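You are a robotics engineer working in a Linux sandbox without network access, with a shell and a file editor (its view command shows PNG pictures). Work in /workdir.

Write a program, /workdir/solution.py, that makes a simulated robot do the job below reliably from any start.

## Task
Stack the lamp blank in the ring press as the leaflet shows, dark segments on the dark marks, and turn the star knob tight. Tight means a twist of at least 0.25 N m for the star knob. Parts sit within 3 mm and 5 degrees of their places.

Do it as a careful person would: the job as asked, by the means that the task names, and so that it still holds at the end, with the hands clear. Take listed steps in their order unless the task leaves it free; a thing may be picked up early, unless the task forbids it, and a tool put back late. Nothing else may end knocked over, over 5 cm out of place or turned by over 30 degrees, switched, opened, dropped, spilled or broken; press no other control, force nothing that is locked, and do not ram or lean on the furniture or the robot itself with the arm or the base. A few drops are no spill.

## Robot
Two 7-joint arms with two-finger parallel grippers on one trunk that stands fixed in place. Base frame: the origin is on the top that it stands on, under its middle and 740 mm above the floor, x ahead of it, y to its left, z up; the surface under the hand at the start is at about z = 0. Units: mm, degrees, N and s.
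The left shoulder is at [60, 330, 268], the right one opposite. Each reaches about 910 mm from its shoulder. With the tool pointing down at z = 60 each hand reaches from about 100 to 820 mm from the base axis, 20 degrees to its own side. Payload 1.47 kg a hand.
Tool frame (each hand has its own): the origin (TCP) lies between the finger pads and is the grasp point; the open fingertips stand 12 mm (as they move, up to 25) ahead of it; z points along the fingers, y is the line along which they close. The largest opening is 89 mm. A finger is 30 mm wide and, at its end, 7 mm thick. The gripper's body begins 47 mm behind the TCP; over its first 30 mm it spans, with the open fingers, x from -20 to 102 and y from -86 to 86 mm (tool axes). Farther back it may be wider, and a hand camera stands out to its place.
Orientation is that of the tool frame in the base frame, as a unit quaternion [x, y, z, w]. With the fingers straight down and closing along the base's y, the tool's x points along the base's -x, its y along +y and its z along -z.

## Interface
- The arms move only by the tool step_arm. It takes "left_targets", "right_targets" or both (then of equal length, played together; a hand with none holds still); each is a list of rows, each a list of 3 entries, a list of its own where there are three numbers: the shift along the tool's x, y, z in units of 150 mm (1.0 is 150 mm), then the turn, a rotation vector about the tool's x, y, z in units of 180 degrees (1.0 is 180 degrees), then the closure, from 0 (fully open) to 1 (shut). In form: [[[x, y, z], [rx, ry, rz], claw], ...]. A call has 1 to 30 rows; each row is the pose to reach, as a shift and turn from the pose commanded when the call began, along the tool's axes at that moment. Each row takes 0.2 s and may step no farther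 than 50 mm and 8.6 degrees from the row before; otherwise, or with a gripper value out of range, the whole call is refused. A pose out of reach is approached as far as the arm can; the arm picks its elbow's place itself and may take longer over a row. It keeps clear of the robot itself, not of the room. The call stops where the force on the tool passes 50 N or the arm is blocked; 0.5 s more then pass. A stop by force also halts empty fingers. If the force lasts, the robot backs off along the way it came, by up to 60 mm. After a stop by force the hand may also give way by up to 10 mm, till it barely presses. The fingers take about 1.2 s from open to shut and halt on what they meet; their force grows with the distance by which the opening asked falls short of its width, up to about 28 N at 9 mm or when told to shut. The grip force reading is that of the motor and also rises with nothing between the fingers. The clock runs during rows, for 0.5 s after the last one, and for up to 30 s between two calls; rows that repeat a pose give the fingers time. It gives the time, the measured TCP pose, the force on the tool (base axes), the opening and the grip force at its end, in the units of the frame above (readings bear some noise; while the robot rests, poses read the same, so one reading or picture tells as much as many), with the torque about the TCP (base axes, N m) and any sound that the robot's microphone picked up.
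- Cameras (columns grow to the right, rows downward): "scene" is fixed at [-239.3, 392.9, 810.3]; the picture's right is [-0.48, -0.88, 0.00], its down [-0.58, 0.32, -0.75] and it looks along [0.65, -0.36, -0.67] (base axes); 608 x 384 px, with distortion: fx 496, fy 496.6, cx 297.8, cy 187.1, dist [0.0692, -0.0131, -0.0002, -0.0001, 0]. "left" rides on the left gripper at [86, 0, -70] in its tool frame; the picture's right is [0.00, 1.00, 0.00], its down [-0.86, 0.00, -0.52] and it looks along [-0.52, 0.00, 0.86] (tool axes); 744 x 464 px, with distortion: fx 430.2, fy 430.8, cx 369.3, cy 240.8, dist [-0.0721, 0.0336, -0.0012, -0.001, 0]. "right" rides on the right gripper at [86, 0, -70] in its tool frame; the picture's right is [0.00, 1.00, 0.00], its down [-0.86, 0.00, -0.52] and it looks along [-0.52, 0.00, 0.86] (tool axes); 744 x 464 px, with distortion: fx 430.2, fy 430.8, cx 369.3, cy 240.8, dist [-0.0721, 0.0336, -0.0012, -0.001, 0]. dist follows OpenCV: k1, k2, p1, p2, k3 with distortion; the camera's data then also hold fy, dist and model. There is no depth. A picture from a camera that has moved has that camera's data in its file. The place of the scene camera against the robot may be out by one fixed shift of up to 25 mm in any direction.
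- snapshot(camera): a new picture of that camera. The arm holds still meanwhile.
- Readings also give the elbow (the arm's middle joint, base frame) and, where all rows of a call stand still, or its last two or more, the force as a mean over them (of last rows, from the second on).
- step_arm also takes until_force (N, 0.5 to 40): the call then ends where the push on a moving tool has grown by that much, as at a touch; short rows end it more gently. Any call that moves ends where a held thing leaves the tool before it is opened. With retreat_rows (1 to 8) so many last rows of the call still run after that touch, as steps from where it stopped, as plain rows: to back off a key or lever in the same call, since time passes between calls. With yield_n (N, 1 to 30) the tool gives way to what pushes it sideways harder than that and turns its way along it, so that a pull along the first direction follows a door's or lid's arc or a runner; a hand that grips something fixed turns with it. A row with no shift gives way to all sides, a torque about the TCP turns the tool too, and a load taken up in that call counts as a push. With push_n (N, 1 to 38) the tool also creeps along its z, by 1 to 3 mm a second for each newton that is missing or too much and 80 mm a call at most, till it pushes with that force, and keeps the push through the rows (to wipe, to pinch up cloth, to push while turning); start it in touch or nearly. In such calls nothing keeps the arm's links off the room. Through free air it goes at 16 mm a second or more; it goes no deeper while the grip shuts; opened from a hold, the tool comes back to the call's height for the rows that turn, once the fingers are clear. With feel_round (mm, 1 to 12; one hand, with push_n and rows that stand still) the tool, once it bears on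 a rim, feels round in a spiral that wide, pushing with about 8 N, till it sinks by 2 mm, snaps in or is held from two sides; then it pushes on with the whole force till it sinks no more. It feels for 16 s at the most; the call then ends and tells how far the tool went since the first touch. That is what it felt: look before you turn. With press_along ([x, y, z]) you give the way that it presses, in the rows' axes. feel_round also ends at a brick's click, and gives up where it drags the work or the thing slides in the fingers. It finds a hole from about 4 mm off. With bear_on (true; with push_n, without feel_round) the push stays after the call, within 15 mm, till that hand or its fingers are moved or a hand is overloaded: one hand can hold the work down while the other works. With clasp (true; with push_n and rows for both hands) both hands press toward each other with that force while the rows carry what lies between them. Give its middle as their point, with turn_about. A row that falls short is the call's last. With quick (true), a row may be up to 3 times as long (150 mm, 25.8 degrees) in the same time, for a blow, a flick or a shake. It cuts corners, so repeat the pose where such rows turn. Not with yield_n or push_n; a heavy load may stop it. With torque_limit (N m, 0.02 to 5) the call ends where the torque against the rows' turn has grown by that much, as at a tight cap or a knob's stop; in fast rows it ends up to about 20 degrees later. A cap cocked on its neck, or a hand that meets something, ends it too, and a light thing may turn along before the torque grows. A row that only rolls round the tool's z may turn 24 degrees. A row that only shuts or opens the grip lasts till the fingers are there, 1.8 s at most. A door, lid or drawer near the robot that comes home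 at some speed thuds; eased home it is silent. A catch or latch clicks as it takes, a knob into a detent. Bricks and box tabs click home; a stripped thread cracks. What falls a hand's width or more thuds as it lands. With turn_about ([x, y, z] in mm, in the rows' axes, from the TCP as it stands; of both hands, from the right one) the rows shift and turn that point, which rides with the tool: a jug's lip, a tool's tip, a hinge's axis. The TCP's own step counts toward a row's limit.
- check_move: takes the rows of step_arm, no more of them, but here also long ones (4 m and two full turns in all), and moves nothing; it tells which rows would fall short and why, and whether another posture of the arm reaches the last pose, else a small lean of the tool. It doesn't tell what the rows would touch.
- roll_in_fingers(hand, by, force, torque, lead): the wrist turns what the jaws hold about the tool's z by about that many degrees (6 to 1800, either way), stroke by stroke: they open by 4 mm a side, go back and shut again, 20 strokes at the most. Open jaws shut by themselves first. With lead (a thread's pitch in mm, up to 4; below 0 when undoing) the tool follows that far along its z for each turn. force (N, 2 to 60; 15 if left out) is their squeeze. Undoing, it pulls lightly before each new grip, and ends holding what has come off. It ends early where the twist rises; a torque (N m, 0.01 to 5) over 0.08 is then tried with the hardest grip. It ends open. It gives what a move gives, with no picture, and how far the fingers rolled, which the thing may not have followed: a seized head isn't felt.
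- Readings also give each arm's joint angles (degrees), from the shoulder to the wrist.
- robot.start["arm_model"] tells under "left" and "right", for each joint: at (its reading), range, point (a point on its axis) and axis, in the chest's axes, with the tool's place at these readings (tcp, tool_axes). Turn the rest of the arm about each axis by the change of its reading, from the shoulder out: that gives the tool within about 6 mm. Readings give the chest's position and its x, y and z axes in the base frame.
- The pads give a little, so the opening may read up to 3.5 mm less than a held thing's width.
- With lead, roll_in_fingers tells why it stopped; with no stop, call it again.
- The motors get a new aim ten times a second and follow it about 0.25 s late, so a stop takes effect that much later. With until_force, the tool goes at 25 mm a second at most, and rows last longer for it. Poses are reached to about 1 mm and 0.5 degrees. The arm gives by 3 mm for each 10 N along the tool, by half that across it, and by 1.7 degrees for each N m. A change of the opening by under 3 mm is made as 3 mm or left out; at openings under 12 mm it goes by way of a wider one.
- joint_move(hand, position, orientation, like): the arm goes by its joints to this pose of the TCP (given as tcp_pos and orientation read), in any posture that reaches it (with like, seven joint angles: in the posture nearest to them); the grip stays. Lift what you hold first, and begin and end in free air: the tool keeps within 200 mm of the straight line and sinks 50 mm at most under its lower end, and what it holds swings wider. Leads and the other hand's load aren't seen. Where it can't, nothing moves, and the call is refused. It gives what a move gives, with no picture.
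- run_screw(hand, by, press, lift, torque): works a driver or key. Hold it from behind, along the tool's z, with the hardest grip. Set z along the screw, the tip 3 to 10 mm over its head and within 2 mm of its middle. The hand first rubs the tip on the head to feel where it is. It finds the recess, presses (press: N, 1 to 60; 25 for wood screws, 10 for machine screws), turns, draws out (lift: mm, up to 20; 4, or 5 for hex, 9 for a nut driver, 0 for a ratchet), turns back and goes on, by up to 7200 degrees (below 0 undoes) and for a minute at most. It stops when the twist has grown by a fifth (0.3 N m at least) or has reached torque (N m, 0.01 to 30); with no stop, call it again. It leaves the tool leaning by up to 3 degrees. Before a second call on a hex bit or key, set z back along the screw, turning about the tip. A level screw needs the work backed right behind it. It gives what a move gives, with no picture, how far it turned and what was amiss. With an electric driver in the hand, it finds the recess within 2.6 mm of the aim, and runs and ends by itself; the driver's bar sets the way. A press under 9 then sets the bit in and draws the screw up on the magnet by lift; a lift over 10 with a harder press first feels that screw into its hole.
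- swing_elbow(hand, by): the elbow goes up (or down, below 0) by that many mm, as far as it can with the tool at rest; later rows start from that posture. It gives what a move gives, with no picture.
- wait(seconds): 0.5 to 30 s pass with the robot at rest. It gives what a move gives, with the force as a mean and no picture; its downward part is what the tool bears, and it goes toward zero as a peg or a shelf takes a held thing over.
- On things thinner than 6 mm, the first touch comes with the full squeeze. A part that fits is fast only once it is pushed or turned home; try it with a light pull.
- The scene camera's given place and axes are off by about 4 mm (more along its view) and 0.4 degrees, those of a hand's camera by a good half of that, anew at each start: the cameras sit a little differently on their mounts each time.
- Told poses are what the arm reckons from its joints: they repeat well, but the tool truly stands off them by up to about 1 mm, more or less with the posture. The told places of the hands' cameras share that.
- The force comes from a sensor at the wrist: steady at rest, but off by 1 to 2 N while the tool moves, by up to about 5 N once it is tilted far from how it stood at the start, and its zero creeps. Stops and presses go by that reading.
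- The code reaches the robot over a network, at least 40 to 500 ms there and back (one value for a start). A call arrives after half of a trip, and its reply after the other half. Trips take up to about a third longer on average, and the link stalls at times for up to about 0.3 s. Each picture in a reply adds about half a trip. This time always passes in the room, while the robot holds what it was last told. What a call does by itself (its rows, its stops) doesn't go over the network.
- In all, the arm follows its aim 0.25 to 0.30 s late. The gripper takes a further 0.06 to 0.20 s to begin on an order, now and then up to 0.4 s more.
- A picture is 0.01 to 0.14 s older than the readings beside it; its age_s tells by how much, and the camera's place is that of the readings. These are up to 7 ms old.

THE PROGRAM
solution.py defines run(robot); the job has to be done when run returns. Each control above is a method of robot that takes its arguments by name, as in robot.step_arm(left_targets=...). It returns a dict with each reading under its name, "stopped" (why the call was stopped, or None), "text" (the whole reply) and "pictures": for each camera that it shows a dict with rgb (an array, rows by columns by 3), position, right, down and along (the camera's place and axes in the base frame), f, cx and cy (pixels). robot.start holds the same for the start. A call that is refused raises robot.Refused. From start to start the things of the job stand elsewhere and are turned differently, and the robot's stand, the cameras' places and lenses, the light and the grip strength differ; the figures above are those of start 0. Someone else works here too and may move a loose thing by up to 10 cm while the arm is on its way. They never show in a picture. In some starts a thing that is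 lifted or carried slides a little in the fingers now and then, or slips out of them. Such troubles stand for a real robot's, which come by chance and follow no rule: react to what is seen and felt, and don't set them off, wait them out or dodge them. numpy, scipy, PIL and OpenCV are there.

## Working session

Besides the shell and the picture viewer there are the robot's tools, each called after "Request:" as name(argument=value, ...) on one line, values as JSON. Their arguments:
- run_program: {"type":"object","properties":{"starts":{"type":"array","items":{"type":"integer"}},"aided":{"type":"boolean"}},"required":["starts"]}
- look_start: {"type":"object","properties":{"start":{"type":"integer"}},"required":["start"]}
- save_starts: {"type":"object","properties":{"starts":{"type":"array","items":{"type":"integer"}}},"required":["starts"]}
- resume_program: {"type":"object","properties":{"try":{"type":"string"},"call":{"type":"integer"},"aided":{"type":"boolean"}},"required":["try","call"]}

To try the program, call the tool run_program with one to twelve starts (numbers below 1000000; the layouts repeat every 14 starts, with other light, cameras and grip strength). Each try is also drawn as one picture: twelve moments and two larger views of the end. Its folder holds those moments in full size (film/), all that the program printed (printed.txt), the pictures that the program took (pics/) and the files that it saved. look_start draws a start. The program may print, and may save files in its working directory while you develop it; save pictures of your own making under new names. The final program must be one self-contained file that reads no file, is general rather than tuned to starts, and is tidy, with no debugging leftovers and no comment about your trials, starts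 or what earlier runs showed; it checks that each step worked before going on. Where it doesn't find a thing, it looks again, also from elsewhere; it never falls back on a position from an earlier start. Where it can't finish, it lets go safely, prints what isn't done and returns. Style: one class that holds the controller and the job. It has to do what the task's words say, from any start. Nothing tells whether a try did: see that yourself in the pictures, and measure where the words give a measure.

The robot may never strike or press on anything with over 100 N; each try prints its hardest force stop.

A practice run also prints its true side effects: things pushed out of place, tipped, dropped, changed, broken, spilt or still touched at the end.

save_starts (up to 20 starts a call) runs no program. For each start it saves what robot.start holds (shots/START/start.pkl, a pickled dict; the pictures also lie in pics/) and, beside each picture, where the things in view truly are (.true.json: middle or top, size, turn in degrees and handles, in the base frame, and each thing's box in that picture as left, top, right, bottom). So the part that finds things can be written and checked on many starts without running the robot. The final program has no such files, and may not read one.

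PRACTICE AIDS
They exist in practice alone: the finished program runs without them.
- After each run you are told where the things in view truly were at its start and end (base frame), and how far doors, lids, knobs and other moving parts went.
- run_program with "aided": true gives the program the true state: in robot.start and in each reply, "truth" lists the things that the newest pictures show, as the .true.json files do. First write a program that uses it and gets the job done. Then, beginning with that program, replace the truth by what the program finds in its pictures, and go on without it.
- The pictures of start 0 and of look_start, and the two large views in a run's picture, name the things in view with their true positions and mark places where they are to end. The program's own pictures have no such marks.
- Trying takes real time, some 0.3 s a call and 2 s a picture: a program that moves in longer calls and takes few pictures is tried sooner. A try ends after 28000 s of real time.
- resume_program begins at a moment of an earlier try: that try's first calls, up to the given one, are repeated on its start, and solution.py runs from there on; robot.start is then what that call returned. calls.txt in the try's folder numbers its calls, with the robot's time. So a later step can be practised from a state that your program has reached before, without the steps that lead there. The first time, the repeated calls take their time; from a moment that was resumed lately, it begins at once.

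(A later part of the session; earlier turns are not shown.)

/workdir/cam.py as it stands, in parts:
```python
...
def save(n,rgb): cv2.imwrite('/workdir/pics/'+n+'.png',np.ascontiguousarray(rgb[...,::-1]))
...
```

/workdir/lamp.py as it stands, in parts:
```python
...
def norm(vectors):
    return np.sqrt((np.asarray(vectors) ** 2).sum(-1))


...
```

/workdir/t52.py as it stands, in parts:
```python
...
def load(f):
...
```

```bash
cd /workdir && cmp lamp.py solution.py && echo same && cp lamp.py lamp_safe051.py && ls runs/051_start220 && for s in runs/051_*; do echo $s $(cat $s/printed.txt); done; head -c 1500 runs/051_start220/calls.txt
```

```text
same
calls.txt
film
film.png
pics
printed.txt
solution.py
runs/051_start220 Done.
runs/051_start221 Done.
runs/051_start222 Done.
runs/051_start223 Done.
runs/051_start224 Done.
runs/051_start225 Done.
runs/051_start226 Done.
runs/051_start227 Done.
runs/051_start228 Done.
runs/051_start229 Done.
runs/051_start230 Done.
runs/051_start231 Done.
1 0.1 s snapshot
2 2.8 s joint_move
3 2.9 s snapshot
4 5.6 s joint_move
5 5.7 s snapshot
6 8.4 s joint_move
7 8.7 s snapshot
8 9.0 s snapshot
9 11.7 s joint_move
10 11.8 s snapshot
11 14.5 s joint_move
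12 14.6 s snapshot
13 17.3 s joint_move
14 17.4 s snapshot
15 33.8 s step_arm
16 35.5 s joint_move
17 36.9 s joint_move
18 38.2 s joint_move
19 39.7 s joint_move
20 41.2 s joint_move
21 41.4 s snapshot
22 42.4 s step_arm
23 45.2 s step_arm
24 46.7 s step_arm
25 48.5 s step_arm
26 48.6 s snapshot
27 51.8 s joint_move
28 52.8 s joint_move
29 54.7 s step_arm
30 54.8 s snapshot
31 56.6 s step_arm
32 58.1 s step_arm
33 61.0 s step_arm
34 63.3 s step_arm
35 66.1 s step_arm
36 67.4 s step_arm
37 68.9 s step_arm
38 69.0 s snapshot
39 70.1 s step_arm
40 74.5 s step_arm
41 75.5 s joint_move
42 77.8 s joint_move
43 77.9 s snapshot
44 79.7 s step_arm
45 82.4 s step_arm
46 84.1 s step_arm
47 86.0 s step_arm
48 86.1 s snapshot
49 88.5 s joint_move
50 89.6 s joint_move
51 91.5 s joint_move
52 93.5 s joint_move
53 94.5 s joint_move
54 95.7 s step_arm
55 95.8 s snapshot
56 97.8 s step_arm
57 99.2 s step_arm
58 102.2 s step_arm
59 104.3 s step_arm
60 107.2 s step_arm
61 108.5 s step_arm
62 110.0 s step_arm
63 110.1 s snapshot
64 111.2 s step_arm
65 114.3 s step_arm
66 115.6 s joint_move
67 117.5 s joint_move
68 119.3 s joint_move
69 119.4 s snapshot
70 120.6 s step_arm
71 123.3 s step_arm
72 124.7 s step_arm
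73 126.6 s step_arm
74 126.7 s snapshot
75 128.8 s joint_move
76 130.3 s joint_move
77 1
```

View /workdir/runs/051_start227/film.png

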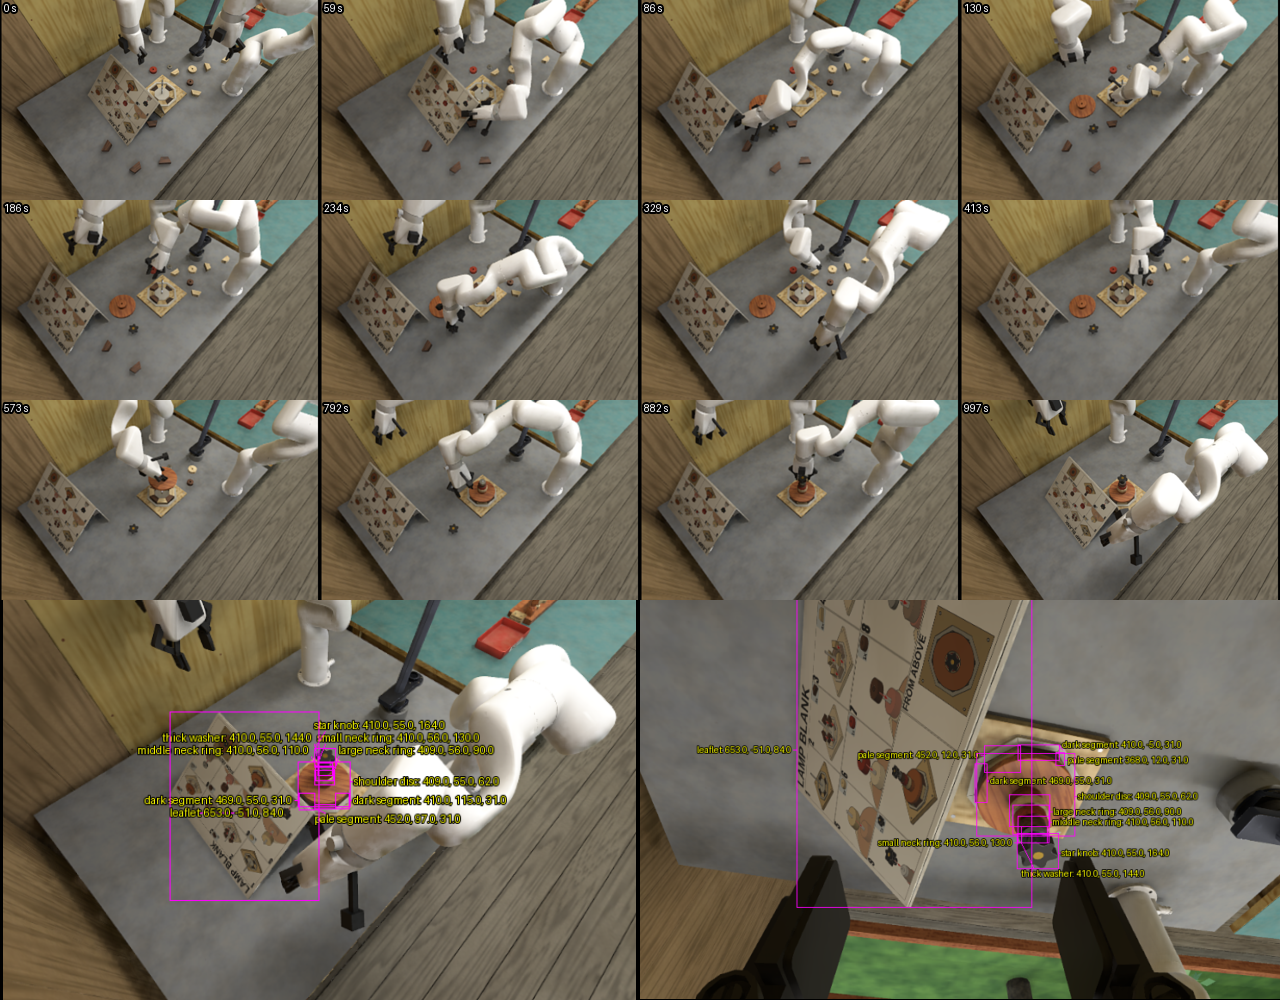

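```bash
cd /workdir && ls runs/051_start221/film runs/051_start221/pics | head -30; cat runs/051_start221/pics/$(ls runs/051_start221/pics | grep json | sed -n 12p); python3 - <<'EOF'
from PIL import Image, ImageDraw
import glob
runs=sorted(glob.glob('/workdir/runs/051_*'))
W,H=480,300
sheet=Image.new('RGB',(W*4,H*3))
for k,r in enumerate(runs):
    f=sorted(glob.glob(r+'/film/*'))
    im=Image.open(r+'/film.png').crop((0,600,640,1000)).resize((W,H))
    ImageDraw.Draw(im).text((4,4),r[-8:],fill='white')
    sheet.paste(im,((k%4)*W,(k//4)*H))
sheet.save('/workdir/pics/ends051.png')
EOF
```

```text
runs/051_start221/film:
00_0s.png
01_50s.png
02_88s.png
03_133s.png
04_187s.png
05_263s.png
06_405s.png
07_563s.png
08_734s.png
09_863s.png
10_1008s.png
11_1175s.png

runs/051_start221/pics:
000_left.json
000_left.png
000_right.json
000_right.png
000_scene.json
000_scene.png
001_left.json
001_left.png
003_left.json
003_left.png
006_left.json
006_left.png
008_left.json
008_left.png
009_right.json
{"position": [680.4, 93.5, 209.2], "right": [-0.1936, -0.9811, 0.0046], "down": [-0.9775, 0.1925, -0.0868], "along": [0.0843, -0.0213, -0.9962], "f": 430.2, "cx": 369.3, "cy": 240.8, "fy": 430.8, "dist": [-0.0721, 0.0336, -0.0012, -0.001, 0], "model": "radial", "age_s": 0.041}
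```

View /workdir/pics/ends051.png

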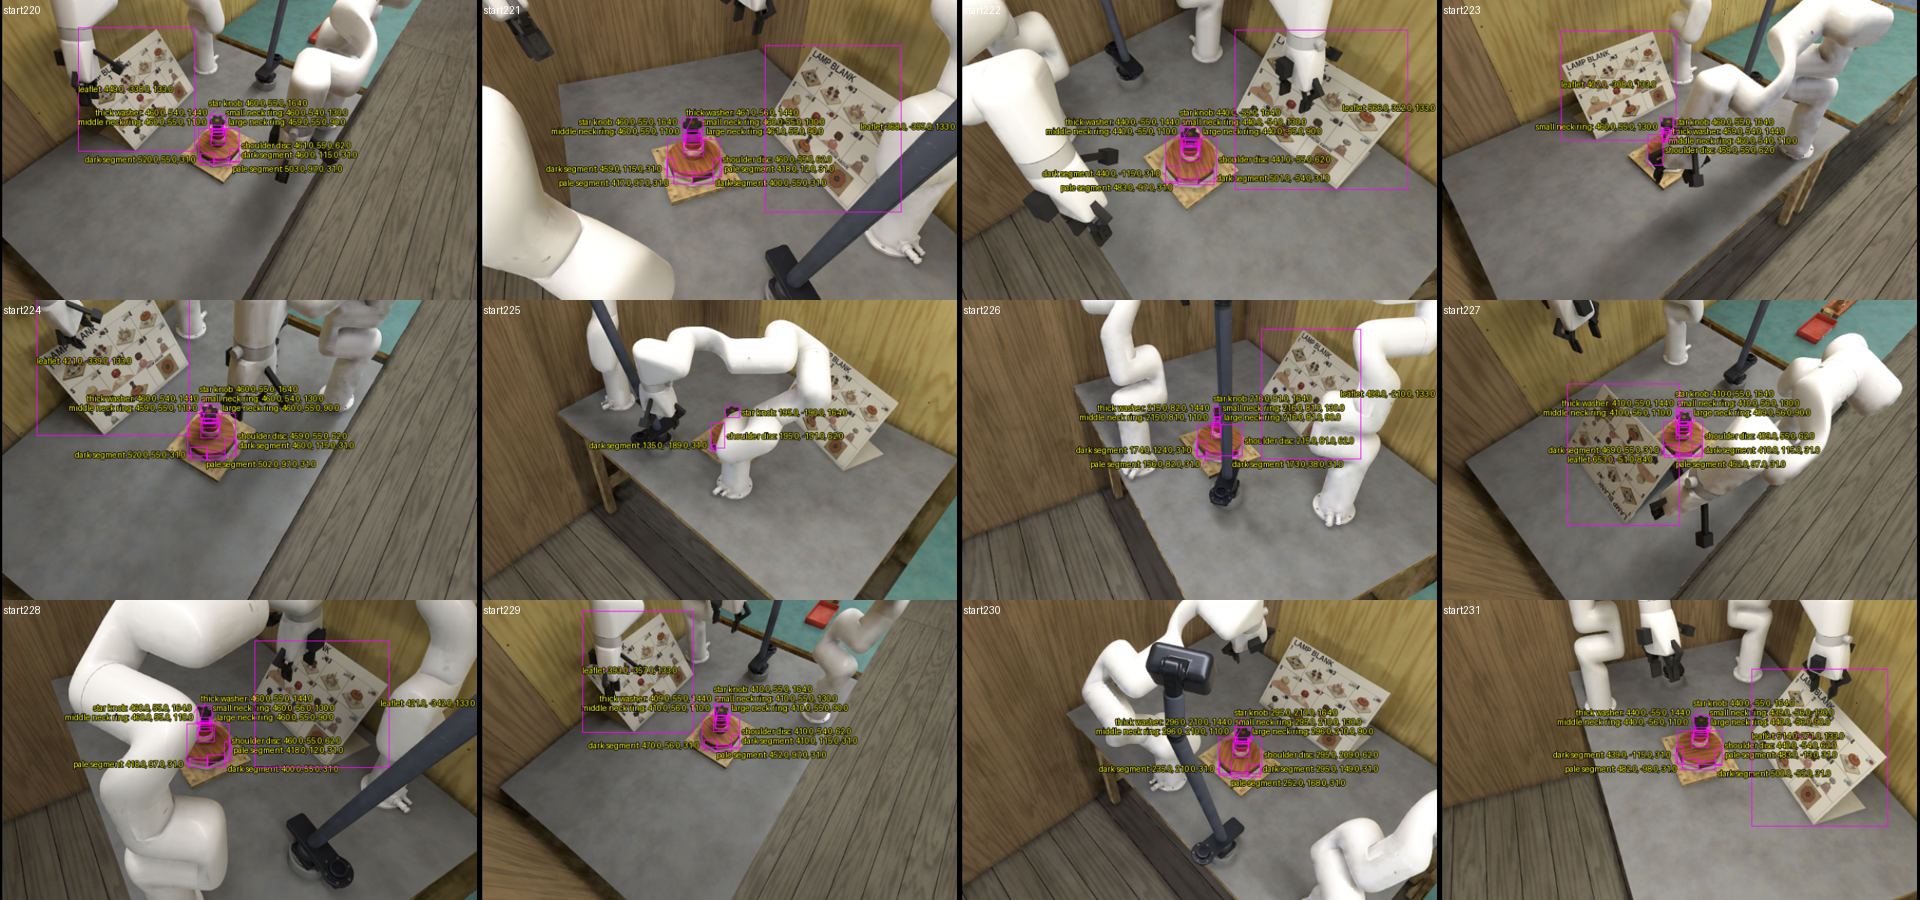

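```bash
cd /workdir && cat > seq.py <<'EOF'
import sys,glob,json,numpy as np,cv2
import lamp as L
press={220:(460,55),221:(460,55),222:(440,-55),223:(460,55),224:(460,55),225:(195,-190),226:(216,81),227:(410,55),228:(460,55),229:(410,55),230:(295,210),231:(440,-55)}
camR=np.array([[0,1,0],[-0.854,0,-0.52],[-0.52,0,0.854]]).T
for r in sorted(glob.glob('runs/051_*')):
    n=int(r.split('start')[1]); out=[]; last=None
    fs=[f for f in sorted(glob.glob(r+'/pics/*.json'),key=lambda f:int(f.split('/')[-1].split('_')[0])) if 'scene' not in f][10:]
    for f in fs:
        j=json.load(open(f)); R=np.array([j['right'],j['down'],j['along']]).T@camR.T
        tcp=np.array(j['position'])-R@L.CAMERA_PLACE
        d=np.hypot(*(tcp[:2]-press[n])); num=f.split('/')[-1].split('_')[0]
        if d<75 and tcp[2]<115: c='s'
        elif d<25 and 175<tcp[2]<215: c='r'
        elif tcp[2]<112: c='p' if last is None or np.linalg.norm(tcp-last)>25 else 'h'
        else: c='[L%s]'%num
        out.append(c); last=tcp
    print(n,''.join(out).replace('ph',' ph'))
EOF
python3 seq.py
```

```text
220  phss phss phss ph phhss phss phss phss phss[L297] ph[L311] phr phrp[L383] phr phr phr
221  phss phssp[L098][L102] phss ph phhss phss phss phss phss[L333] ph[L348][L353][L358][L362][L367] phh[L397] phr phr phr phr ph phh[L557]
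222  phss phss phss phss phss phss phss phss[L266] ph[L286] phr phr phr phr phr
223  phss phss phss phss phss phss phss ph phhss[L304] ph[L318] phr phr phr phr ph phh[L446]
224  phss phss phss ph phhss phss[L208] phss phss ph phhss[L322] ph[L338]p phr phr phr phr phr
225  phssp[L090] phss ph phhss ph phhss phss phss ph phhss phss[L392] ph[L416] phr phr phr phr ph[L537]
226  phss phss phss ph phhss phss ph phhss ph phhss ph phhss[L389][L391]p ph[L419] phr phr phr phr phr
227 [L049][L052][L057] phss phss phssp[L164] phss phss phss phss ph phhss[L350] ph[L364] phr phr phr phr phr[L572][L576]
228  phss phss phss ph phhssp[L202][L205] phss phsss phss phss[L331] ph[L348] phr phr phr phr ph phhr
229  phss phss phss phsss phss phss phss phhh[L284] phss[L318] ph[L334] phr phr phr phr phr
230  phss phss phss phss phss phss phss phss[L283] ph[L303] phr phr phr phr ph[L438]
231  phss ph[L070][L073] phss phss ph phhssp[L205] phss phss phss[L294][L302][L305] phss[L341] ph[L359][L361][L367][L371][L376] ph[L399][L402][L406] ph[L421] phr phr phr phr ph phh[L555]
```

```bash
cd /workdir && cat > sheet.py <<'EOF'
from PIL import Image, ImageDraw
import glob
rows=[(221,336,400),(231,55,90),(231,345,424),(229,240,292),(231,280,310)]
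W,H=248,155
cells=[]
for n,a,b in rows:
    fs=[f for f in sorted(glob.glob(f'runs/051_start{n}/pics/*.png')) if a<=int(f.split('/')[-1].split('_')[0])<=b]
    for i in range(0,len(fs),8): cells.append([(n,f) for f in fs[i:i+8]])
s=Image.new('RGB',(8*W,len(cells)*H))
for y,row in enumerate(cells):
    for x,(n,f) in enumerate(row):
        im=Image.open(f).convert('RGB').resize((W,H)); ImageDraw.Draw(im).text((3,3),f'{n} '+f.split('/')[-1][:-4],fill='yellow'); s.paste(im,(x*W,y*H))
s.save('pics/slips051.png'); print(s.size)
EOF
python3 sheet.py
```

```text
(1984, 1085)
```

View /workdir/pics/slips051.png

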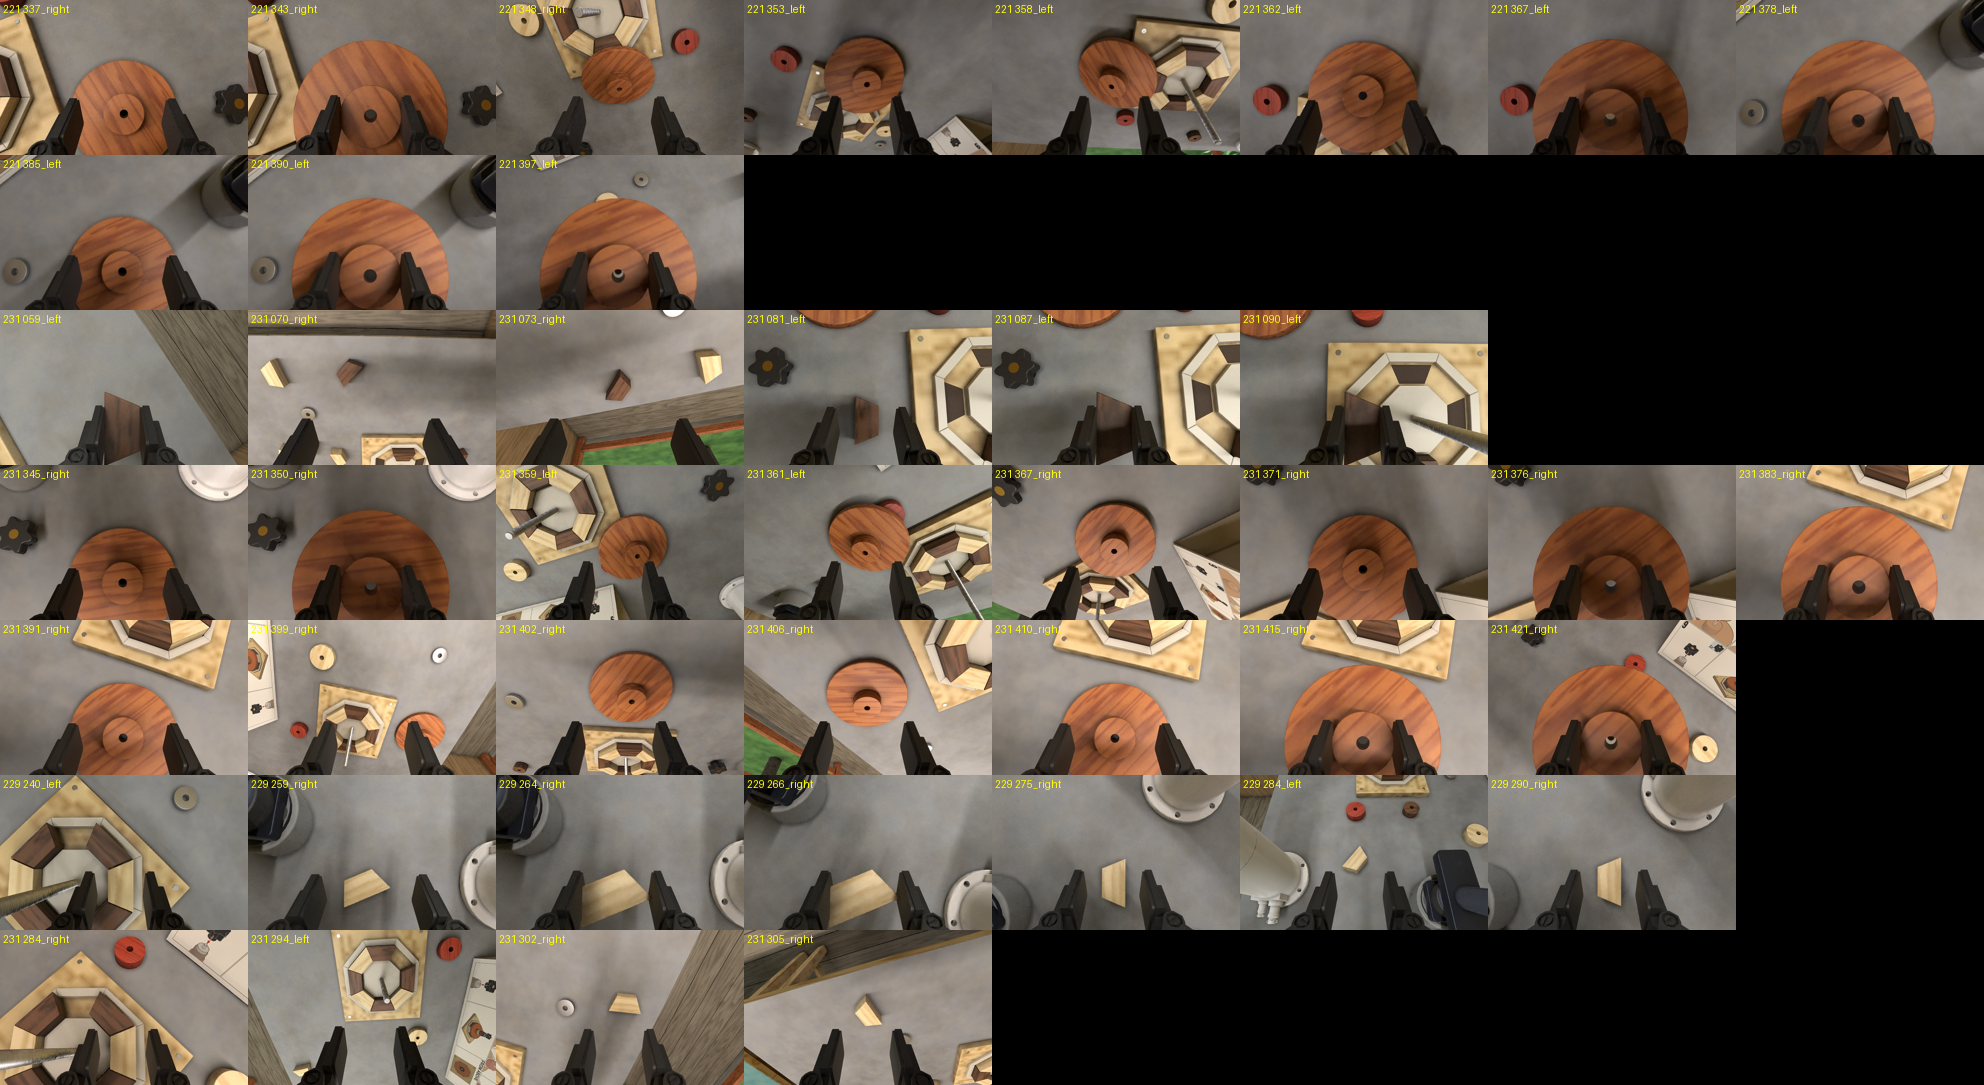

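Request:
run_program(starts=[232,233,234,235,236,237,238,239,240,241,246,247])

```text
start 232: the program ran to its end; ended at 1116 s after 585 calls; force stops 0; side effects: none; picture: runs/052_start232/film.png
truly, at the start (base frame, mm): dark segment middle [124.0, 513.0, 13.0], turned 142.0 degrees; pale segment middle [17.0, 187.0, 13.0], turned -88.0 degrees; dark segment middle [244.0, 604.0, 13.0], turned 92.0 degrees; pale segment middle [187.0, -40.0, 13.0], turned -178.0 degrees; dark segment middle [-72.0, 485.0, 13.0], turned 123.0 degrees; pale segment middle [112.0, -46.0, 13.0], turned 61.0 degrees; dark segment middle [374.0, 268.0, 13.0], turned -137.0 degrees; pale segment middle [223.0, -117.0, 13.0], turned -84.0 degrees; shoulder disc middle [281.0, 460.0, 18.0], turned -1.0 degrees; large neck ring middle [75.0, -159.0, 10.0], turned 163.0 degrees; middle neck ring middle [439.0, -9.0, 10.0], turned 56.0 degrees; small neck ring middle [188.0, -278.0, 10.0], turned -109.0 degrees; thick washer middle [356.0, 100.0, 5.0], turned -46.0 degrees; star knob middle [421.0, 545.0, 15.0], turned 142.0 degrees; leaflet middle [606.0, 152.0, 133.0], turned -94.0 degrees
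truly, at the end (base frame, mm): pale segment middle [153.0, 168.0, 31.0], turned -45.0 degrees; dark segment middle [195.0, 150.0, 31.0], turned 0.0 degrees; pale segment middle [237.0, 167.0, 31.0], turned 45.0 degrees; shoulder disc middle [194.0, 210.0, 62.0], turned -21.0 degrees; large neck ring middle [196.0, 210.0, 90.0], turned 91.0 degrees; middle neck ring middle [195.0, 210.0, 110.0], turned 105.0 degrees; small neck ring middle [196.0, 209.0, 130.0], turned -138.0 degrees; thick washer middle [195.0, 209.0, 144.0], turned -35.0 degrees; star knob middle [195.0, 210.0, 164.0], turned -86.0 degrees; leaflet middle [606.0, 152.0, 133.0], turned -94.0 degrees
Done.

start 233: the program ran to its end; ended at 807 s after 459 calls; force stops 0; side effects: none; picture: runs/052_start233/film.png
truly, at the start (base frame, mm): dark segment middle [852.0, 283.0, 13.0], turned -82.0 degrees; pale segment middle [278.0, -38.0, 13.0], turned -33.0 degrees; dark segment middle [536.0, -166.0, 13.0], turned 133.0 degrees; pale segment middle [439.0, -85.0, 13.0], turned 10.0 degrees; dark segment middle [491.0, 210.0, 13.0], turned -157.0 degrees; pale segment middle [148.0, -116.0, 13.0], turned 134.0 degrees; dark segment middle [727.0, 63.0, 13.0], turned 14.0 degrees; pale segment middle [86.0, 140.0, 13.0], turned -172.0 degrees; shoulder disc middle [705.0, -81.0, 18.0], turned -18.0 degrees; large neck ring middle [413.0, -166.0, 10.0], turned -50.0 degrees; middle neck ring middle [392.0, 191.0, 10.0], turned -48.0 degrees; small neck ring middle [348.0, 288.0, 10.0], turned -6.0 degrees; thick washer middle [177.0, 156.0, 5.0], turned -131.0 degrees; star knob middle [898.0, 86.0, 15.0], turned 79.0 degrees; leaflet middle [438.0, -338.0, 133.0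], turned 175.0 degrees
truly, at the end (base frame, mm): dark segment middle [460.0, -5.0, 31.0], turned 0.0 degrees; pale segment middle [502.0, 13.0, 31.0], turned 45.0 degrees; dark segment middle [460.0, 115.0, 31.0], turned -180.0 degrees; pale segment middle [417.0, 13.0, 31.0], turned -45.0 degrees; dark segment middle [400.0, 55.0, 31.0], turned -90.0 degrees; pale segment middle [418.0, 97.0, 31.0], turned -135.0 degrees; shoulder disc middle [461.0, 55.0, 62.0], turned 101.0 degrees; large neck ring middle [461.0, 55.0, 90.0], turned -48.0 degrees; middle neck ring middle [460.0, 54.0, 110.0], turned -28.0 degrees; small neck ring middle [460.0, 54.0, 130.0], turned 34.0 degrees; thick washer middle [459.0, 55.0, 144.0], turned -51.0 degrees; star knob middle [460.0, 55.0, 164.0], turned 140.0 degrees; leaflet middle [438.0, -338.0, 133.0], turned 175.0 degrees
Done.

start 234: the program ran to its end; ended at 960 s after 439 calls; force stops 0; side effects: none; picture: runs/052_start234/film.png
truly, at the start (base frame, mm): dark segment middle [455.0, -147.0, 13.0], turned 38.0 degrees; pale segment middle [534.0, 194.0, 13.0], turned -22.0 degrees; dark segment middle [627.0, 199.0, 13.0], turned -109.0 degrees; pale segment middle [285.0, 130.0, 13.0], turned -56.0 degrees; dark segment middle [866.0, 65.0, 13.0], turned 1.0 degrees; pale segment middle [132.0, 197.0, 13.0], turned 33.0 degrees; dark segment middle [874.0, 164.0, 13.0], turned -111.0 degrees; pale segment middle [384.0, 235.0, 13.0], turned 116.0 degrees; shoulder disc middle [678.0, -73.0, 18.0], turned -50.0 degrees; large neck ring middle [293.0, -81.0, 10.0], turned 101.0 degrees; middle neck ring middle [260.0, 35.0, 10.0], turned 111.0 degrees; small neck ring middle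 [187.0, 39.0, 10.0], turned 167.0 degrees; thick washer middle [92.0, 66.0, 5.0], turned 22.0 degrees; star knob middle [653.0, 109.0, 15.0], turned -133.0 degrees; leaflet middle [449.0, -338.0, 133.0], turned -174.0 degrees
truly, at the end (base frame, mm): dark segment middle [520.0, 55.0, 31.0], turned 90.0 degrees; pale segment middle [502.0, 13.0, 31.0], turned 45.0 degrees; dark segment middle [400.0, 55.0, 31.0], turned -90.0 degrees; pale segment middle [418.0, 13.0, 31.0], turned -45.0 degrees; dark segment middle [460.0, -5.0, 31.0], turned 0.0 degrees; dark segment middle [460.0, 115.0, 31.0], turned -180.0 degrees; pale segment middle [502.0, 97.0, 31.0], turned 135.0 degrees; shoulder disc middle [460.0, 56.0, 62.0], turned 27.0 degrees; large neck ring middle [461.0, 55.0, 90.0], turned 41.0 degrees; middle neck ring middle [460.0, 56.0, 110.0], turned 90.0 degrees; small neck ring middle [460.0, 55.0, 130.0], turned 108.0 degrees; thick washer middle [460.0, 56.0, 144.0], turned -58.0 degrees; star knob middle [460.0, 55.0, 164.0], turned 3.0 degrees; leaflet middle [449.0, -338.0, 133.0], turned -174.0 degrees
Done.

start 235: the program ran to its end; ended at 1000 s after 479 calls; force stops 0; side effects: none; picture: runs/052_start235/film.png
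truly, at the start (base frame, mm): dark segment middle [658.0, 98.0, 13.0], turned 169.0 degrees; pale segment middle [168.0, 293.0, 13.0], turned -19.0 degrees; dark segment middle [717.0, 197.0, 13.0], turned 149.0 degrees; pale segment middle [274.0, 81.0, 13.0], turned -84.0 degrees; dark segment middle [766.0, 123.0, 13.0], turned -161.0 degrees; pale segment middle [431.0, 269.0, 13.0], turned 58.0 degrees; dark segment middle [921.0, 197.0, 13.0], turned 80.0 degrees; pale segment middle [121.0, 23.0, 13.0], turned -44.0 degrees; shoulder disc middle [657.0, -54.0, 18.0], turned 99.0 degrees; large neck ring middle [436.0, -89.0, 10.0], turned 132.0 degrees; middle neck ring middle [558.0, 211.0, 10.0], turned 2.0 degrees; small neck ring middle [317.0, 293.0, 10.0], turned -128.0 degrees; thick washer middle [334.0, -127.0, 5.0], turned 89.0 degrees; star knob middle [805.0, -109.0, 15.0], turned 118.0 degrees; leaflet middle [368.0, -355.0, 133.0], turned -176.0 degrees
truly, at the end (base frame, mm): dark segment middle [461.0, 115.0, 31.0], turned -180.0 degrees; pale segment middle [502.0, 97.0, 31.0], turned 135.0 degrees; dark segment middle [520.0, 55.0, 31.0], turned 90.0 degrees; pale segment middle [418.0, 12.0, 31.0], turned -45.0 degrees; dark segment middle [400.0, 56.0, 31.0], turned -90.0 degrees; pale segment middle [502.0, 13.0, 31.0], turned 45.0 degrees; dark segment middle [460.0, -5.0, 31.0], turned 0.0 degrees; pale segment middle [418.0, 98.0, 31.0], turned -135.0 degrees; shoulder disc middle [460.0, 55.0, 62.0], turned 81.0 degrees; large neck ring middle [460.0, 55.0, 90.0], turned 141.0 degrees; middle neck ring middle [460.0, 55.0, 110.0], turned 44.0 degrees
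Done.

start 236: the program ran to its end; ended at 828 s after 468 calls; force stops 0; side effects: none; picture: runs/052_start236/film.png
truly, at the start (base frame, mm): dark segment middle [406.0, -228.0, 13.0], turned 120.0 degrees; pale segment middle [606.0, -12.0, 13.0], turned -95.0 degrees; dark segment middle [158.0, -143.0, 13.0], turned 60.0 degrees; pale segment middle [486.0, 147.0, 13.0], turned 44.0 degrees; dark segment middle [260.0, -81.0, 13.0], turned 113.0 degrees; pale segment middle [594.0, 85.0, 13.0], turned -46.0 degrees; dark segment middle [75.0, -100.0, 13.0], turned 179.0 degrees; pale segment middle [802.0, -96.0, 13.0], turned 170.0 degrees; shoulder disc middle [205.0, 119.0, 18.0], turned 17.0 degrees; large neck ring middle [681.0, 28.0, 10.0], turned 106.0 degrees; middle neck ring middle [385.0, 149.0, 10.0], turned -69.0 degrees; small neck ring middle [637.0, -122.0, 10.0], turned -164.0 degrees; thick washer middle [589.0, 172.0, 5.0], turned -96.0 degrees; star knob middle [249.0, -227.0, 15.0], turned -160.0 degrees; leaflet middle [566.0, 322.0, 133.0], turned 5.0 degrees
truly, at the end (base frame, mm): dark segment middle [500.0, -55.0, 31.0], turned 90.0 degrees; pale segment middle [398.0, -96.0, 31.0], turned -45.0 degrees; dark segment middle [440.0, -115.0, 31.0], turned 0.0 degrees; pale segment middle [483.0, -97.0, 31.0], turned 45.0 degrees; dark segment middle [440.0, 5.0, 31.0], turned -180.0 degrees; pale segment middle [398.0, -12.0, 31.0], turned -135.0 degrees; pale segment middle [482.0, -12.0, 31.0], turned 135.0 degrees; shoulder disc middle [440.0, -56.0, 62.0], turned -43.0 degrees; large neck ring middle [441.0, -55.0, 90.0], turned 25.0 degrees; middle neck ring middle [440.0, -54.0, 110.0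], turned -126.0 degrees; small neck ring middle [440.0, -56.0, 130.0], turned 176.0 degrees; thick washer middle [440.0, -56.0, 144.0], turned 154.0 degrees; star knob middle [440.0, -55.0, 164.0], turned -99.0 degrees
Done.

start 237: the program ran to its end; ended at 901 s after 456 calls; force stops 0; side effects: none; picture: runs/052_start237/film.png
truly, at the start (base frame, mm): dark segment middle [656.0, 79.0, 13.0], turned 160.0 degrees; pale segment middle [192.0, -129.0, 13.0], turned -95.0 degrees; dark segment middle [796.0, 254.0, 13.0], turned -111.0 degrees; pale segment middle [485.0, 246.0, 13.0], turned 11.0 degrees; dark segment middle [787.0, 157.0, 13.0], turned 99.0 degrees; pale segment middle [90.0, -124.0, 13.0], turned 98.0 degrees; dark segment middle [651.0, 302.0, 13.0], turned -53.0 degrees; pale segment middle [248.0, 281.0, 13.0], turned -65.0 degrees; shoulder disc middle [650.0, -91.0, 18.0], turned 180.0 degrees; large neck ring middle [355.0, -119.0, 10.0], turned 1.0 degrees; middle neck ring middle [249.0, -54.0, 10.0], turned 176.0 degrees; small neck ring middle [246.0, 156.0, 10.0], turned -75.0 degrees; thick washer middle [204.0, 89.0, 5.0], turned 165.0 degrees; star knob middle [807.0, 66.0, 15.0], turned -105.0 degrees; leaflet middle [402.0, -308.0, 133.0], turned -179.0 degrees
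truly, at the end (base frame, mm): dark segment middle [519.0, 55.0, 31.0], turned 90.0 degrees; pale segment middle [418.0, 13.0, 31.0], turned -45.0 degrees; dark segment middle [460.0, -5.0, 31.0], turned 0.0 degrees; pale segment middle [503.0, 12.0, 31.0], turned 45.0 degrees; dark segment middle [460.0, 115.0, 31.0], turned 180.0 degrees; pale segment middle [502.0, 98.0, 31.0], turned 135.0 degrees; shoulder disc middle [460.0, 54.0, 62.0], turned 162.0 degrees; large neck ring middle [461.0, 55.0, 90.0], turned 40.0 degrees; middle neck ring middle [460.0, 54.0, 110.0], turned -164.0 degrees; small neck ring middle [461.0, 55.0, 130.0], turned -95.0 degrees; thick washer middle [461.0, 55.0, 144.0], turned 165.0 degrees; star knob middle [460.0, 55.0, 164.0], turned 1.0 degrees; leaflet middle [402.0, -308.0, 133.0], turned -179.0 degrees
Done.

start 238: the program ran to its end; ended at 958 s after 480 calls; force stops 0; side effects: none; picture: runs/052_start238/film.png
truly, at the start (base frame, mm): dark segment middle [429.0, 258.0, 13.0], turned -126.0 degrees; pale segment middle [274.0, 136.0, 13.0], turned 121.0 degrees; dark segment middle [799.0, 140.0, 13.0], turned -124.0 degrees; pale segment middle [174.0, 127.0, 13.0], turned -20.0 degrees; dark segment middle [580.0, 212.0, 13.0], turned 163.0 degrees; pale segment middle [204.0, -31.0, 13.0], turned -32.0 degrees; dark segment middle [847.0, 50.0, 13.0], turned -74.0 degrees; pale segment middle [111.0, -38.0, 13.0], turned -82.0 degrees; shoulder disc middle [640.0, -116.0, 18.0], turned 172.0 degrees; large neck ring middle [481.0, -123.0, 10.0], turned 152.0 degrees; middle neck ring middle [338.0, -114.0, 10.0], turned -173.0 degrees; small neck ring middle [201.0, -125.0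, 10.0], turned -23.0 degrees; thick washer middle [121.0, -151.0, 5.0], turned -119.0 degrees; star knob middle [707.0, 82.0, 15.0], turned -15.0 degrees; leaflet middle [420.0, -339.0, 133.0], turned 174.0 degrees
truly, at the end (base frame, mm): dark segment middle [400.0, 55.0, 31.0], turned -90.0 degrees; pale segment middle [418.0, 13.0, 31.0], turned -45.0 degrees; dark segment middle [459.0, -5.0, 31.0], turned 0.0 degrees; shoulder disc middle [460.0, 55.0, 62.0], turned -108.0 degrees; large neck ring middle [460.0, 56.0, 90.0], turned 152.0 degrees; middle neck ring middle [459.0, 54.0, 110.0], turned 127.0 degrees; small neck ring middle [459.0, 55.0, 130.0], turned -122.0 degrees; thick washer middle [460.0, 54.0, 144.0], turned -58.0 degrees; star knob middle [460.0, 55.0, 164.0], turned -177.0 degrees
Done.

start 239: the program ran to its end; ended at 1164 s after 538 calls; force stops 0; side effects: none; picture: runs/052_start239/film.png
truly, at the start (base frame, mm): dark segment middle [213.0, -369.0, 13.0], turned -159.0 degrees; pale segment middle [40.0, -450.0, 13.0], turned -45.0 degrees; dark segment middle [200.0, 58.0, 13.0], turned -143.0 degrees; pale segment middle [332.0, -221.0, 13.0], turned 87.0 degrees; dark segment middle [31.0, 140.0, 13.0], turned 45.0 degrees; pale segment middle [254.0, -578.0, 13.0], turned -174.0 degrees; dark segment middle [75.0, 220.0, 13.0], turned -139.0 degrees; pale segment middle [16.0, -622.0, 13.0], turned -16.0 degrees; shoulder disc middle [399.0, 142.0, 18.0], turned 142.0 degrees; large neck ring middle [324.0, -332.0, 10.0], turned 177.0 degrees; middle neck ring middle [142.0, -457.0, 10.0], turned 176.0 degrees; small neck ring middle [177.0, -542.0, 10.0], turned 127.0 degrees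; thick washer middle [287.0, -453.0, 5.0], turned 175.0 degrees; star knob middle [217.0, 257.0, 15.0], turned 67.0 degrees
truly, at the end (base frame, mm): pale segment middle [153.0, -232.0, 31.0], turned -45.0 degrees; dark segment middle [135.0, -189.0, 31.0], turned -91.0 degrees; pale segment middle [153.0, -147.0, 31.0], turned -135.0 degrees; shoulder disc middle [195.0, -191.0, 62.0], turned -101.0 degrees; large neck ring middle [195.0, -190.0, 90.0], turned 107.0 degrees; middle neck ring middle [195.0, -191.0, 110.0], turned 166.0 degrees; small neck ring middle [194.0, -189.0, 130.0], turned 137.0 degrees; thick washer middle [194.0, -190.0, 144.0], turned -155.0 degrees; star knob middle [195.0, -190.0, 164.0], turned -173.0 degrees
Done.

start 240: the program ran to its end; ended at 1107 s after 470 calls; force stops 0; side effects: none; picture: runs/052_start240/film.png
truly, at the start (base frame, mm): dark segment middle [200.0, 302.0, 13.0], turned 84.0 degrees; pale segment middle [92.0, -38.0, 13.0], turned -10.0 degrees; dark segment middle [417.0, 12.0, 13.0], turned 81.0 degrees; pale segment middle [254.0, -121.0, 13.0], turned 141.0 degrees; dark segment middle [479.0, 394.0, 13.0], turned 21.0 degrees; pale segment middle [-97.0, -255.0, 13.0], turned 63.0 degrees; dark segment middle [595.0, 315.0, 13.0], turned -101.0 degrees; pale segment middle [-187.0, -45.0, 13.0], turned -159.0 degrees; shoulder disc middle [482.0, 175.0, 18.0], turned -36.0 degrees; large neck ring middle [55.0, -137.0, 10.0], turned 123.0 degrees; middle neck ring middle [293.0, -36.0, 10.0], turned 37.0 degrees; small neck ring middle [83.0, 178.0, 10.0], turned 54.0 degrees; thick washer middle [324.0, -109.0, 5.0], turned 69.0 degrees; star knob middle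 [253.0, 498.0, 15.0], turned 143.0 degrees; leaflet middle [499.0, -210.0, 133.0], turned -141.0 degrees
truly, at the end (base frame, mm): dark segment middle [166.0, 61.0, 37.0], turned -74.0 degrees; pale segment middle [92.0, -38.0, 13.0], turned -10.0 degrees; dark segment middle [258.0, 124.0, 31.0], turned 135.0 degrees; pale segment middle [254.0, -121.0, 13.0], turned 141.0 degrees; dark segment middle [173.0, 124.0, 31.0], turned -134.0 degrees; pale segment middle [-97.0, -255.0, 13.0], turned 63.0 degrees; dark segment middle [258.0, 39.0, 31.0], turned 45.0 degrees; pale segment middle [-187.0, -45.0, 13.0], turned -159.0 degrees; shoulder disc middle [537.0, 201.0, 18.0], turned -36.0 degrees; large neck ring middle [55.0, -137.0, 10.0], turned 123.0 degrees; middle neck ring middle [293.0, -36.0, 10.0], turned 37.0 degrees; small neck ring middle [83.0, 178.0, 10.0], turned 54.0 degrees; thick washer middle [324.0, -109.0, 5.0], turned 69.0 degrees
Not done: dark segment, pale segment, pale segment, pale segment, pale segment, shoulder disc, large ring, middle ring, small ring, washer, star knob not stacked, and the star knob not turned tight.

start 241: the program ran to its end; ended at 962 s after 523 calls; force stops 0; side effects: none; picture: runs/052_start241/film.png
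truly, at the start (base frame, mm): dark segment middle [589.0, 153.0, 13.0], turned -39.0 degrees; pale segment middle [223.0, 1.0, 13.0], turned -7.0 degrees; dark segment middle [840.0, 78.0, 13.0], turned 23.0 degrees; pale segment middle [33.0, 121.0, 13.0], turned 54.0 degrees; dark segment middle [683.0, 337.0, 13.0], turned 138.0 degrees; pale segment middle [-105.0, 172.0, 13.0], turned -3.0 degrees; dark segment middle [807.0, 263.0, 13.0], turned -7.0 degrees; pale segment middle [257.0, 199.0, 13.0], turned -61.0 degrees; large neck ring middle [120.0, 61.0, 10.0], turned 68.0 degrees; middle neck ring middle [307.0, -122.0, 10.0], turned 53.0 degrees; small neck ring middle [213.0, 119.0, 10.0], turned 39.0 degrees; thick washer middle [205.0, -67.0, 5.0], turned 41.0 degrees; star knob middle [683.0, 103.0, 15.0], turned 158.0 degrees; leaflet middle [633.0, -52.0, 87.0], turned -95.0 degrees
truly, at the end (base frame, mm): dark segment middle [409.0, -5.0, 31.0], turned 0.0 degrees; pale segment middle [452.0, 12.0, 31.0], turned 45.0 degrees; dark segment middle [350.0, 55.0, 31.0], turned -90.0 degrees; pale segment middle [453.0, 97.0, 31.0], turned 135.0 degrees; dark segment middle [470.0, 55.0, 31.0], turned 90.0 degrees; pale segment middle [368.0, 13.0, 31.0], turned -45.0 degrees; pale segment middle [367.0, 97.0, 31.0], turned -135.0 degrees; shoulder disc middle [409.0, 55.0, 62.0], turned 164.0 degrees; large neck ring middle [410.0, 55.0, 90.0], turned 1.0 degrees; middle neck ring middle [410.0, 54.0, 110.0], turned 33.0 degrees; small neck ring middle [410.0, 55.0, 130.0], turned 117.0 degrees; thick washer middle [409.0, 55.0, 144.0], turned 65.0 degrees; star knob middle [410.0, 55.0, 164.0], turned -42.0 degrees; leaflet middle [656.0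, -50.0, 84.0], turned -95.0 degrees
Done.

start 246: the program ran to its end; ended at 1111 s after 582 calls; force stops 0; side effects: none; picture: runs/052_start246/film.png
truly, at the start (base frame, mm): dark segment middle [124.0, 513.0, 13.0], turned 142.0 degrees; dark segment middle [244.0, 604.0, 13.0], turned 92.0 degrees; pale segment middle [187.0, -40.0, 13.0], turned -178.0 degrees; dark segment middle [-72.0, 485.0, 13.0], turned 123.0 degrees; pale segment middle [112.0, -46.0, 13.0], turned 61.0 degrees; dark segment middle [374.0, 268.0, 13.0], turned -137.0 degrees; pale segment middle [223.0, -117.0, 13.0], turned -84.0 degrees; shoulder disc middle [281.0, 460.0, 18.0], turned -1.0 degrees; large neck ring middle [75.0, -159.0, 10.0], turned 163.0 degrees; middle neck ring middle [438.0, -9.0, 10.0], turned 56.0 degrees; small neck ring middle [188.0, -278.0, 10.0], turned -109.0 degrees; thick washer middle [356.0, 100.0, 5.0], turned -46.0 degrees; star knob middle [421.0, 545.0, 15.0], turned 142.0 degrees; leaflet middle [606.0, 152.0, 133.0], turned -94.0 degrees
truly, at the end (base frame, mm): dark segment middle [255.0, 210.0, 31.0], turned 90.0 degrees; pale segment middle [237.0, 253.0, 31.0], turned 135.0 degrees; dark segment middle [195.0, 150.0, 31.0], turned 0.0 degrees; pale segment middle [237.0, 168.0, 31.0], turned 45.0 degrees; shoulder disc middle [194.0, 210.0, 62.0], turned -6.0 degrees; large neck ring middle [196.0, 210.0, 90.0], turned 97.0 degrees; middle neck ring middle [194.0, 210.0, 110.0], turned 105.0 degrees; small neck ring middle [195.0, 209.0, 130.0], turned -149.0 degrees; thick washer middle [195.0, 211.0, 144.0], turned -36.0 degrees; star knob middle [195.0, 210.0, 164.0], turned 101.0 degrees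; leaflet middle [606.0, 152.0, 133.0], turned -94.0 degrees
Done.

start 247: the program ran to its end; ended at 802 s after 459 calls; force stops 0; side effects: none; picture: runs/052_start247/film.png
truly, at the start (base frame, mm): dark segment middle [852.0, 283.0, 13.0], turned -82.0 degrees; pale segment middle [278.0, -38.0, 13.0], turned -33.0 degrees; dark segment middle [536.0, -166.0, 13.0], turned 133.0 degrees; pale segment middle [439.0, -85.0, 13.0], turned 10.0 degrees; dark segment middle [491.0, 210.0, 13.0], turned -157.0 degrees; pale segment middle [148.0, -116.0, 13.0], turned 134.0 degrees; dark segment middle [727.0, 63.0, 13.0], turned 14.0 degrees; pale segment middle [86.0, 140.0, 13.0], turned -172.0 degrees; shoulder disc middle [705.0, -81.0, 18.0], turned -18.0 degrees; large neck ring middle [413.0, -166.0, 10.0], turned -50.0 degrees; middle neck ring middle [392.0, 191.0, 10.0], turned -48.0 degrees; small neck ring middle [348.0, 288.0, 10.0], turned -6.0 degrees; thick washer middle [177.0, 156.0, 5.0], turned -131.0 degrees; star knob middle [898.0, 86.0, 15.0], turned 79.0 degrees; leaflet middle [438.0, -338.0, 133.0], turned 175.0 degrees
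truly, at the end (base frame, mm): pale segment middle [418.0, 13.0, 31.0], turned -45.0 degrees; dark segment middle [460.0, 115.0, 31.0], turned -180.0 degrees; dark segment middle [400.0, 55.0, 31.0], turned -90.0 degrees; pale segment middle [418.0, 97.0, 31.0], turned -135.0 degrees; shoulder disc middle [460.0, 55.0, 62.0], turned 44.0 degrees; large neck ring middle [460.0, 55.0, 90.0], turned -69.0 degrees; middle neck ring middle [460.0, 54.0, 110.0], turned -47.0 degrees; small neck ring middle [459.0, 55.0, 130.0], turned 15.0 degrees; thick washer middle [459.0, 55.0, 144.0], turned 172.0 degrees; star knob middle [460.0, 55.0, 164.0], turned 151.0 degrees; leaflet middle [438.0, -338.0, 133.0], turned 175.0 degrees
Done.
```

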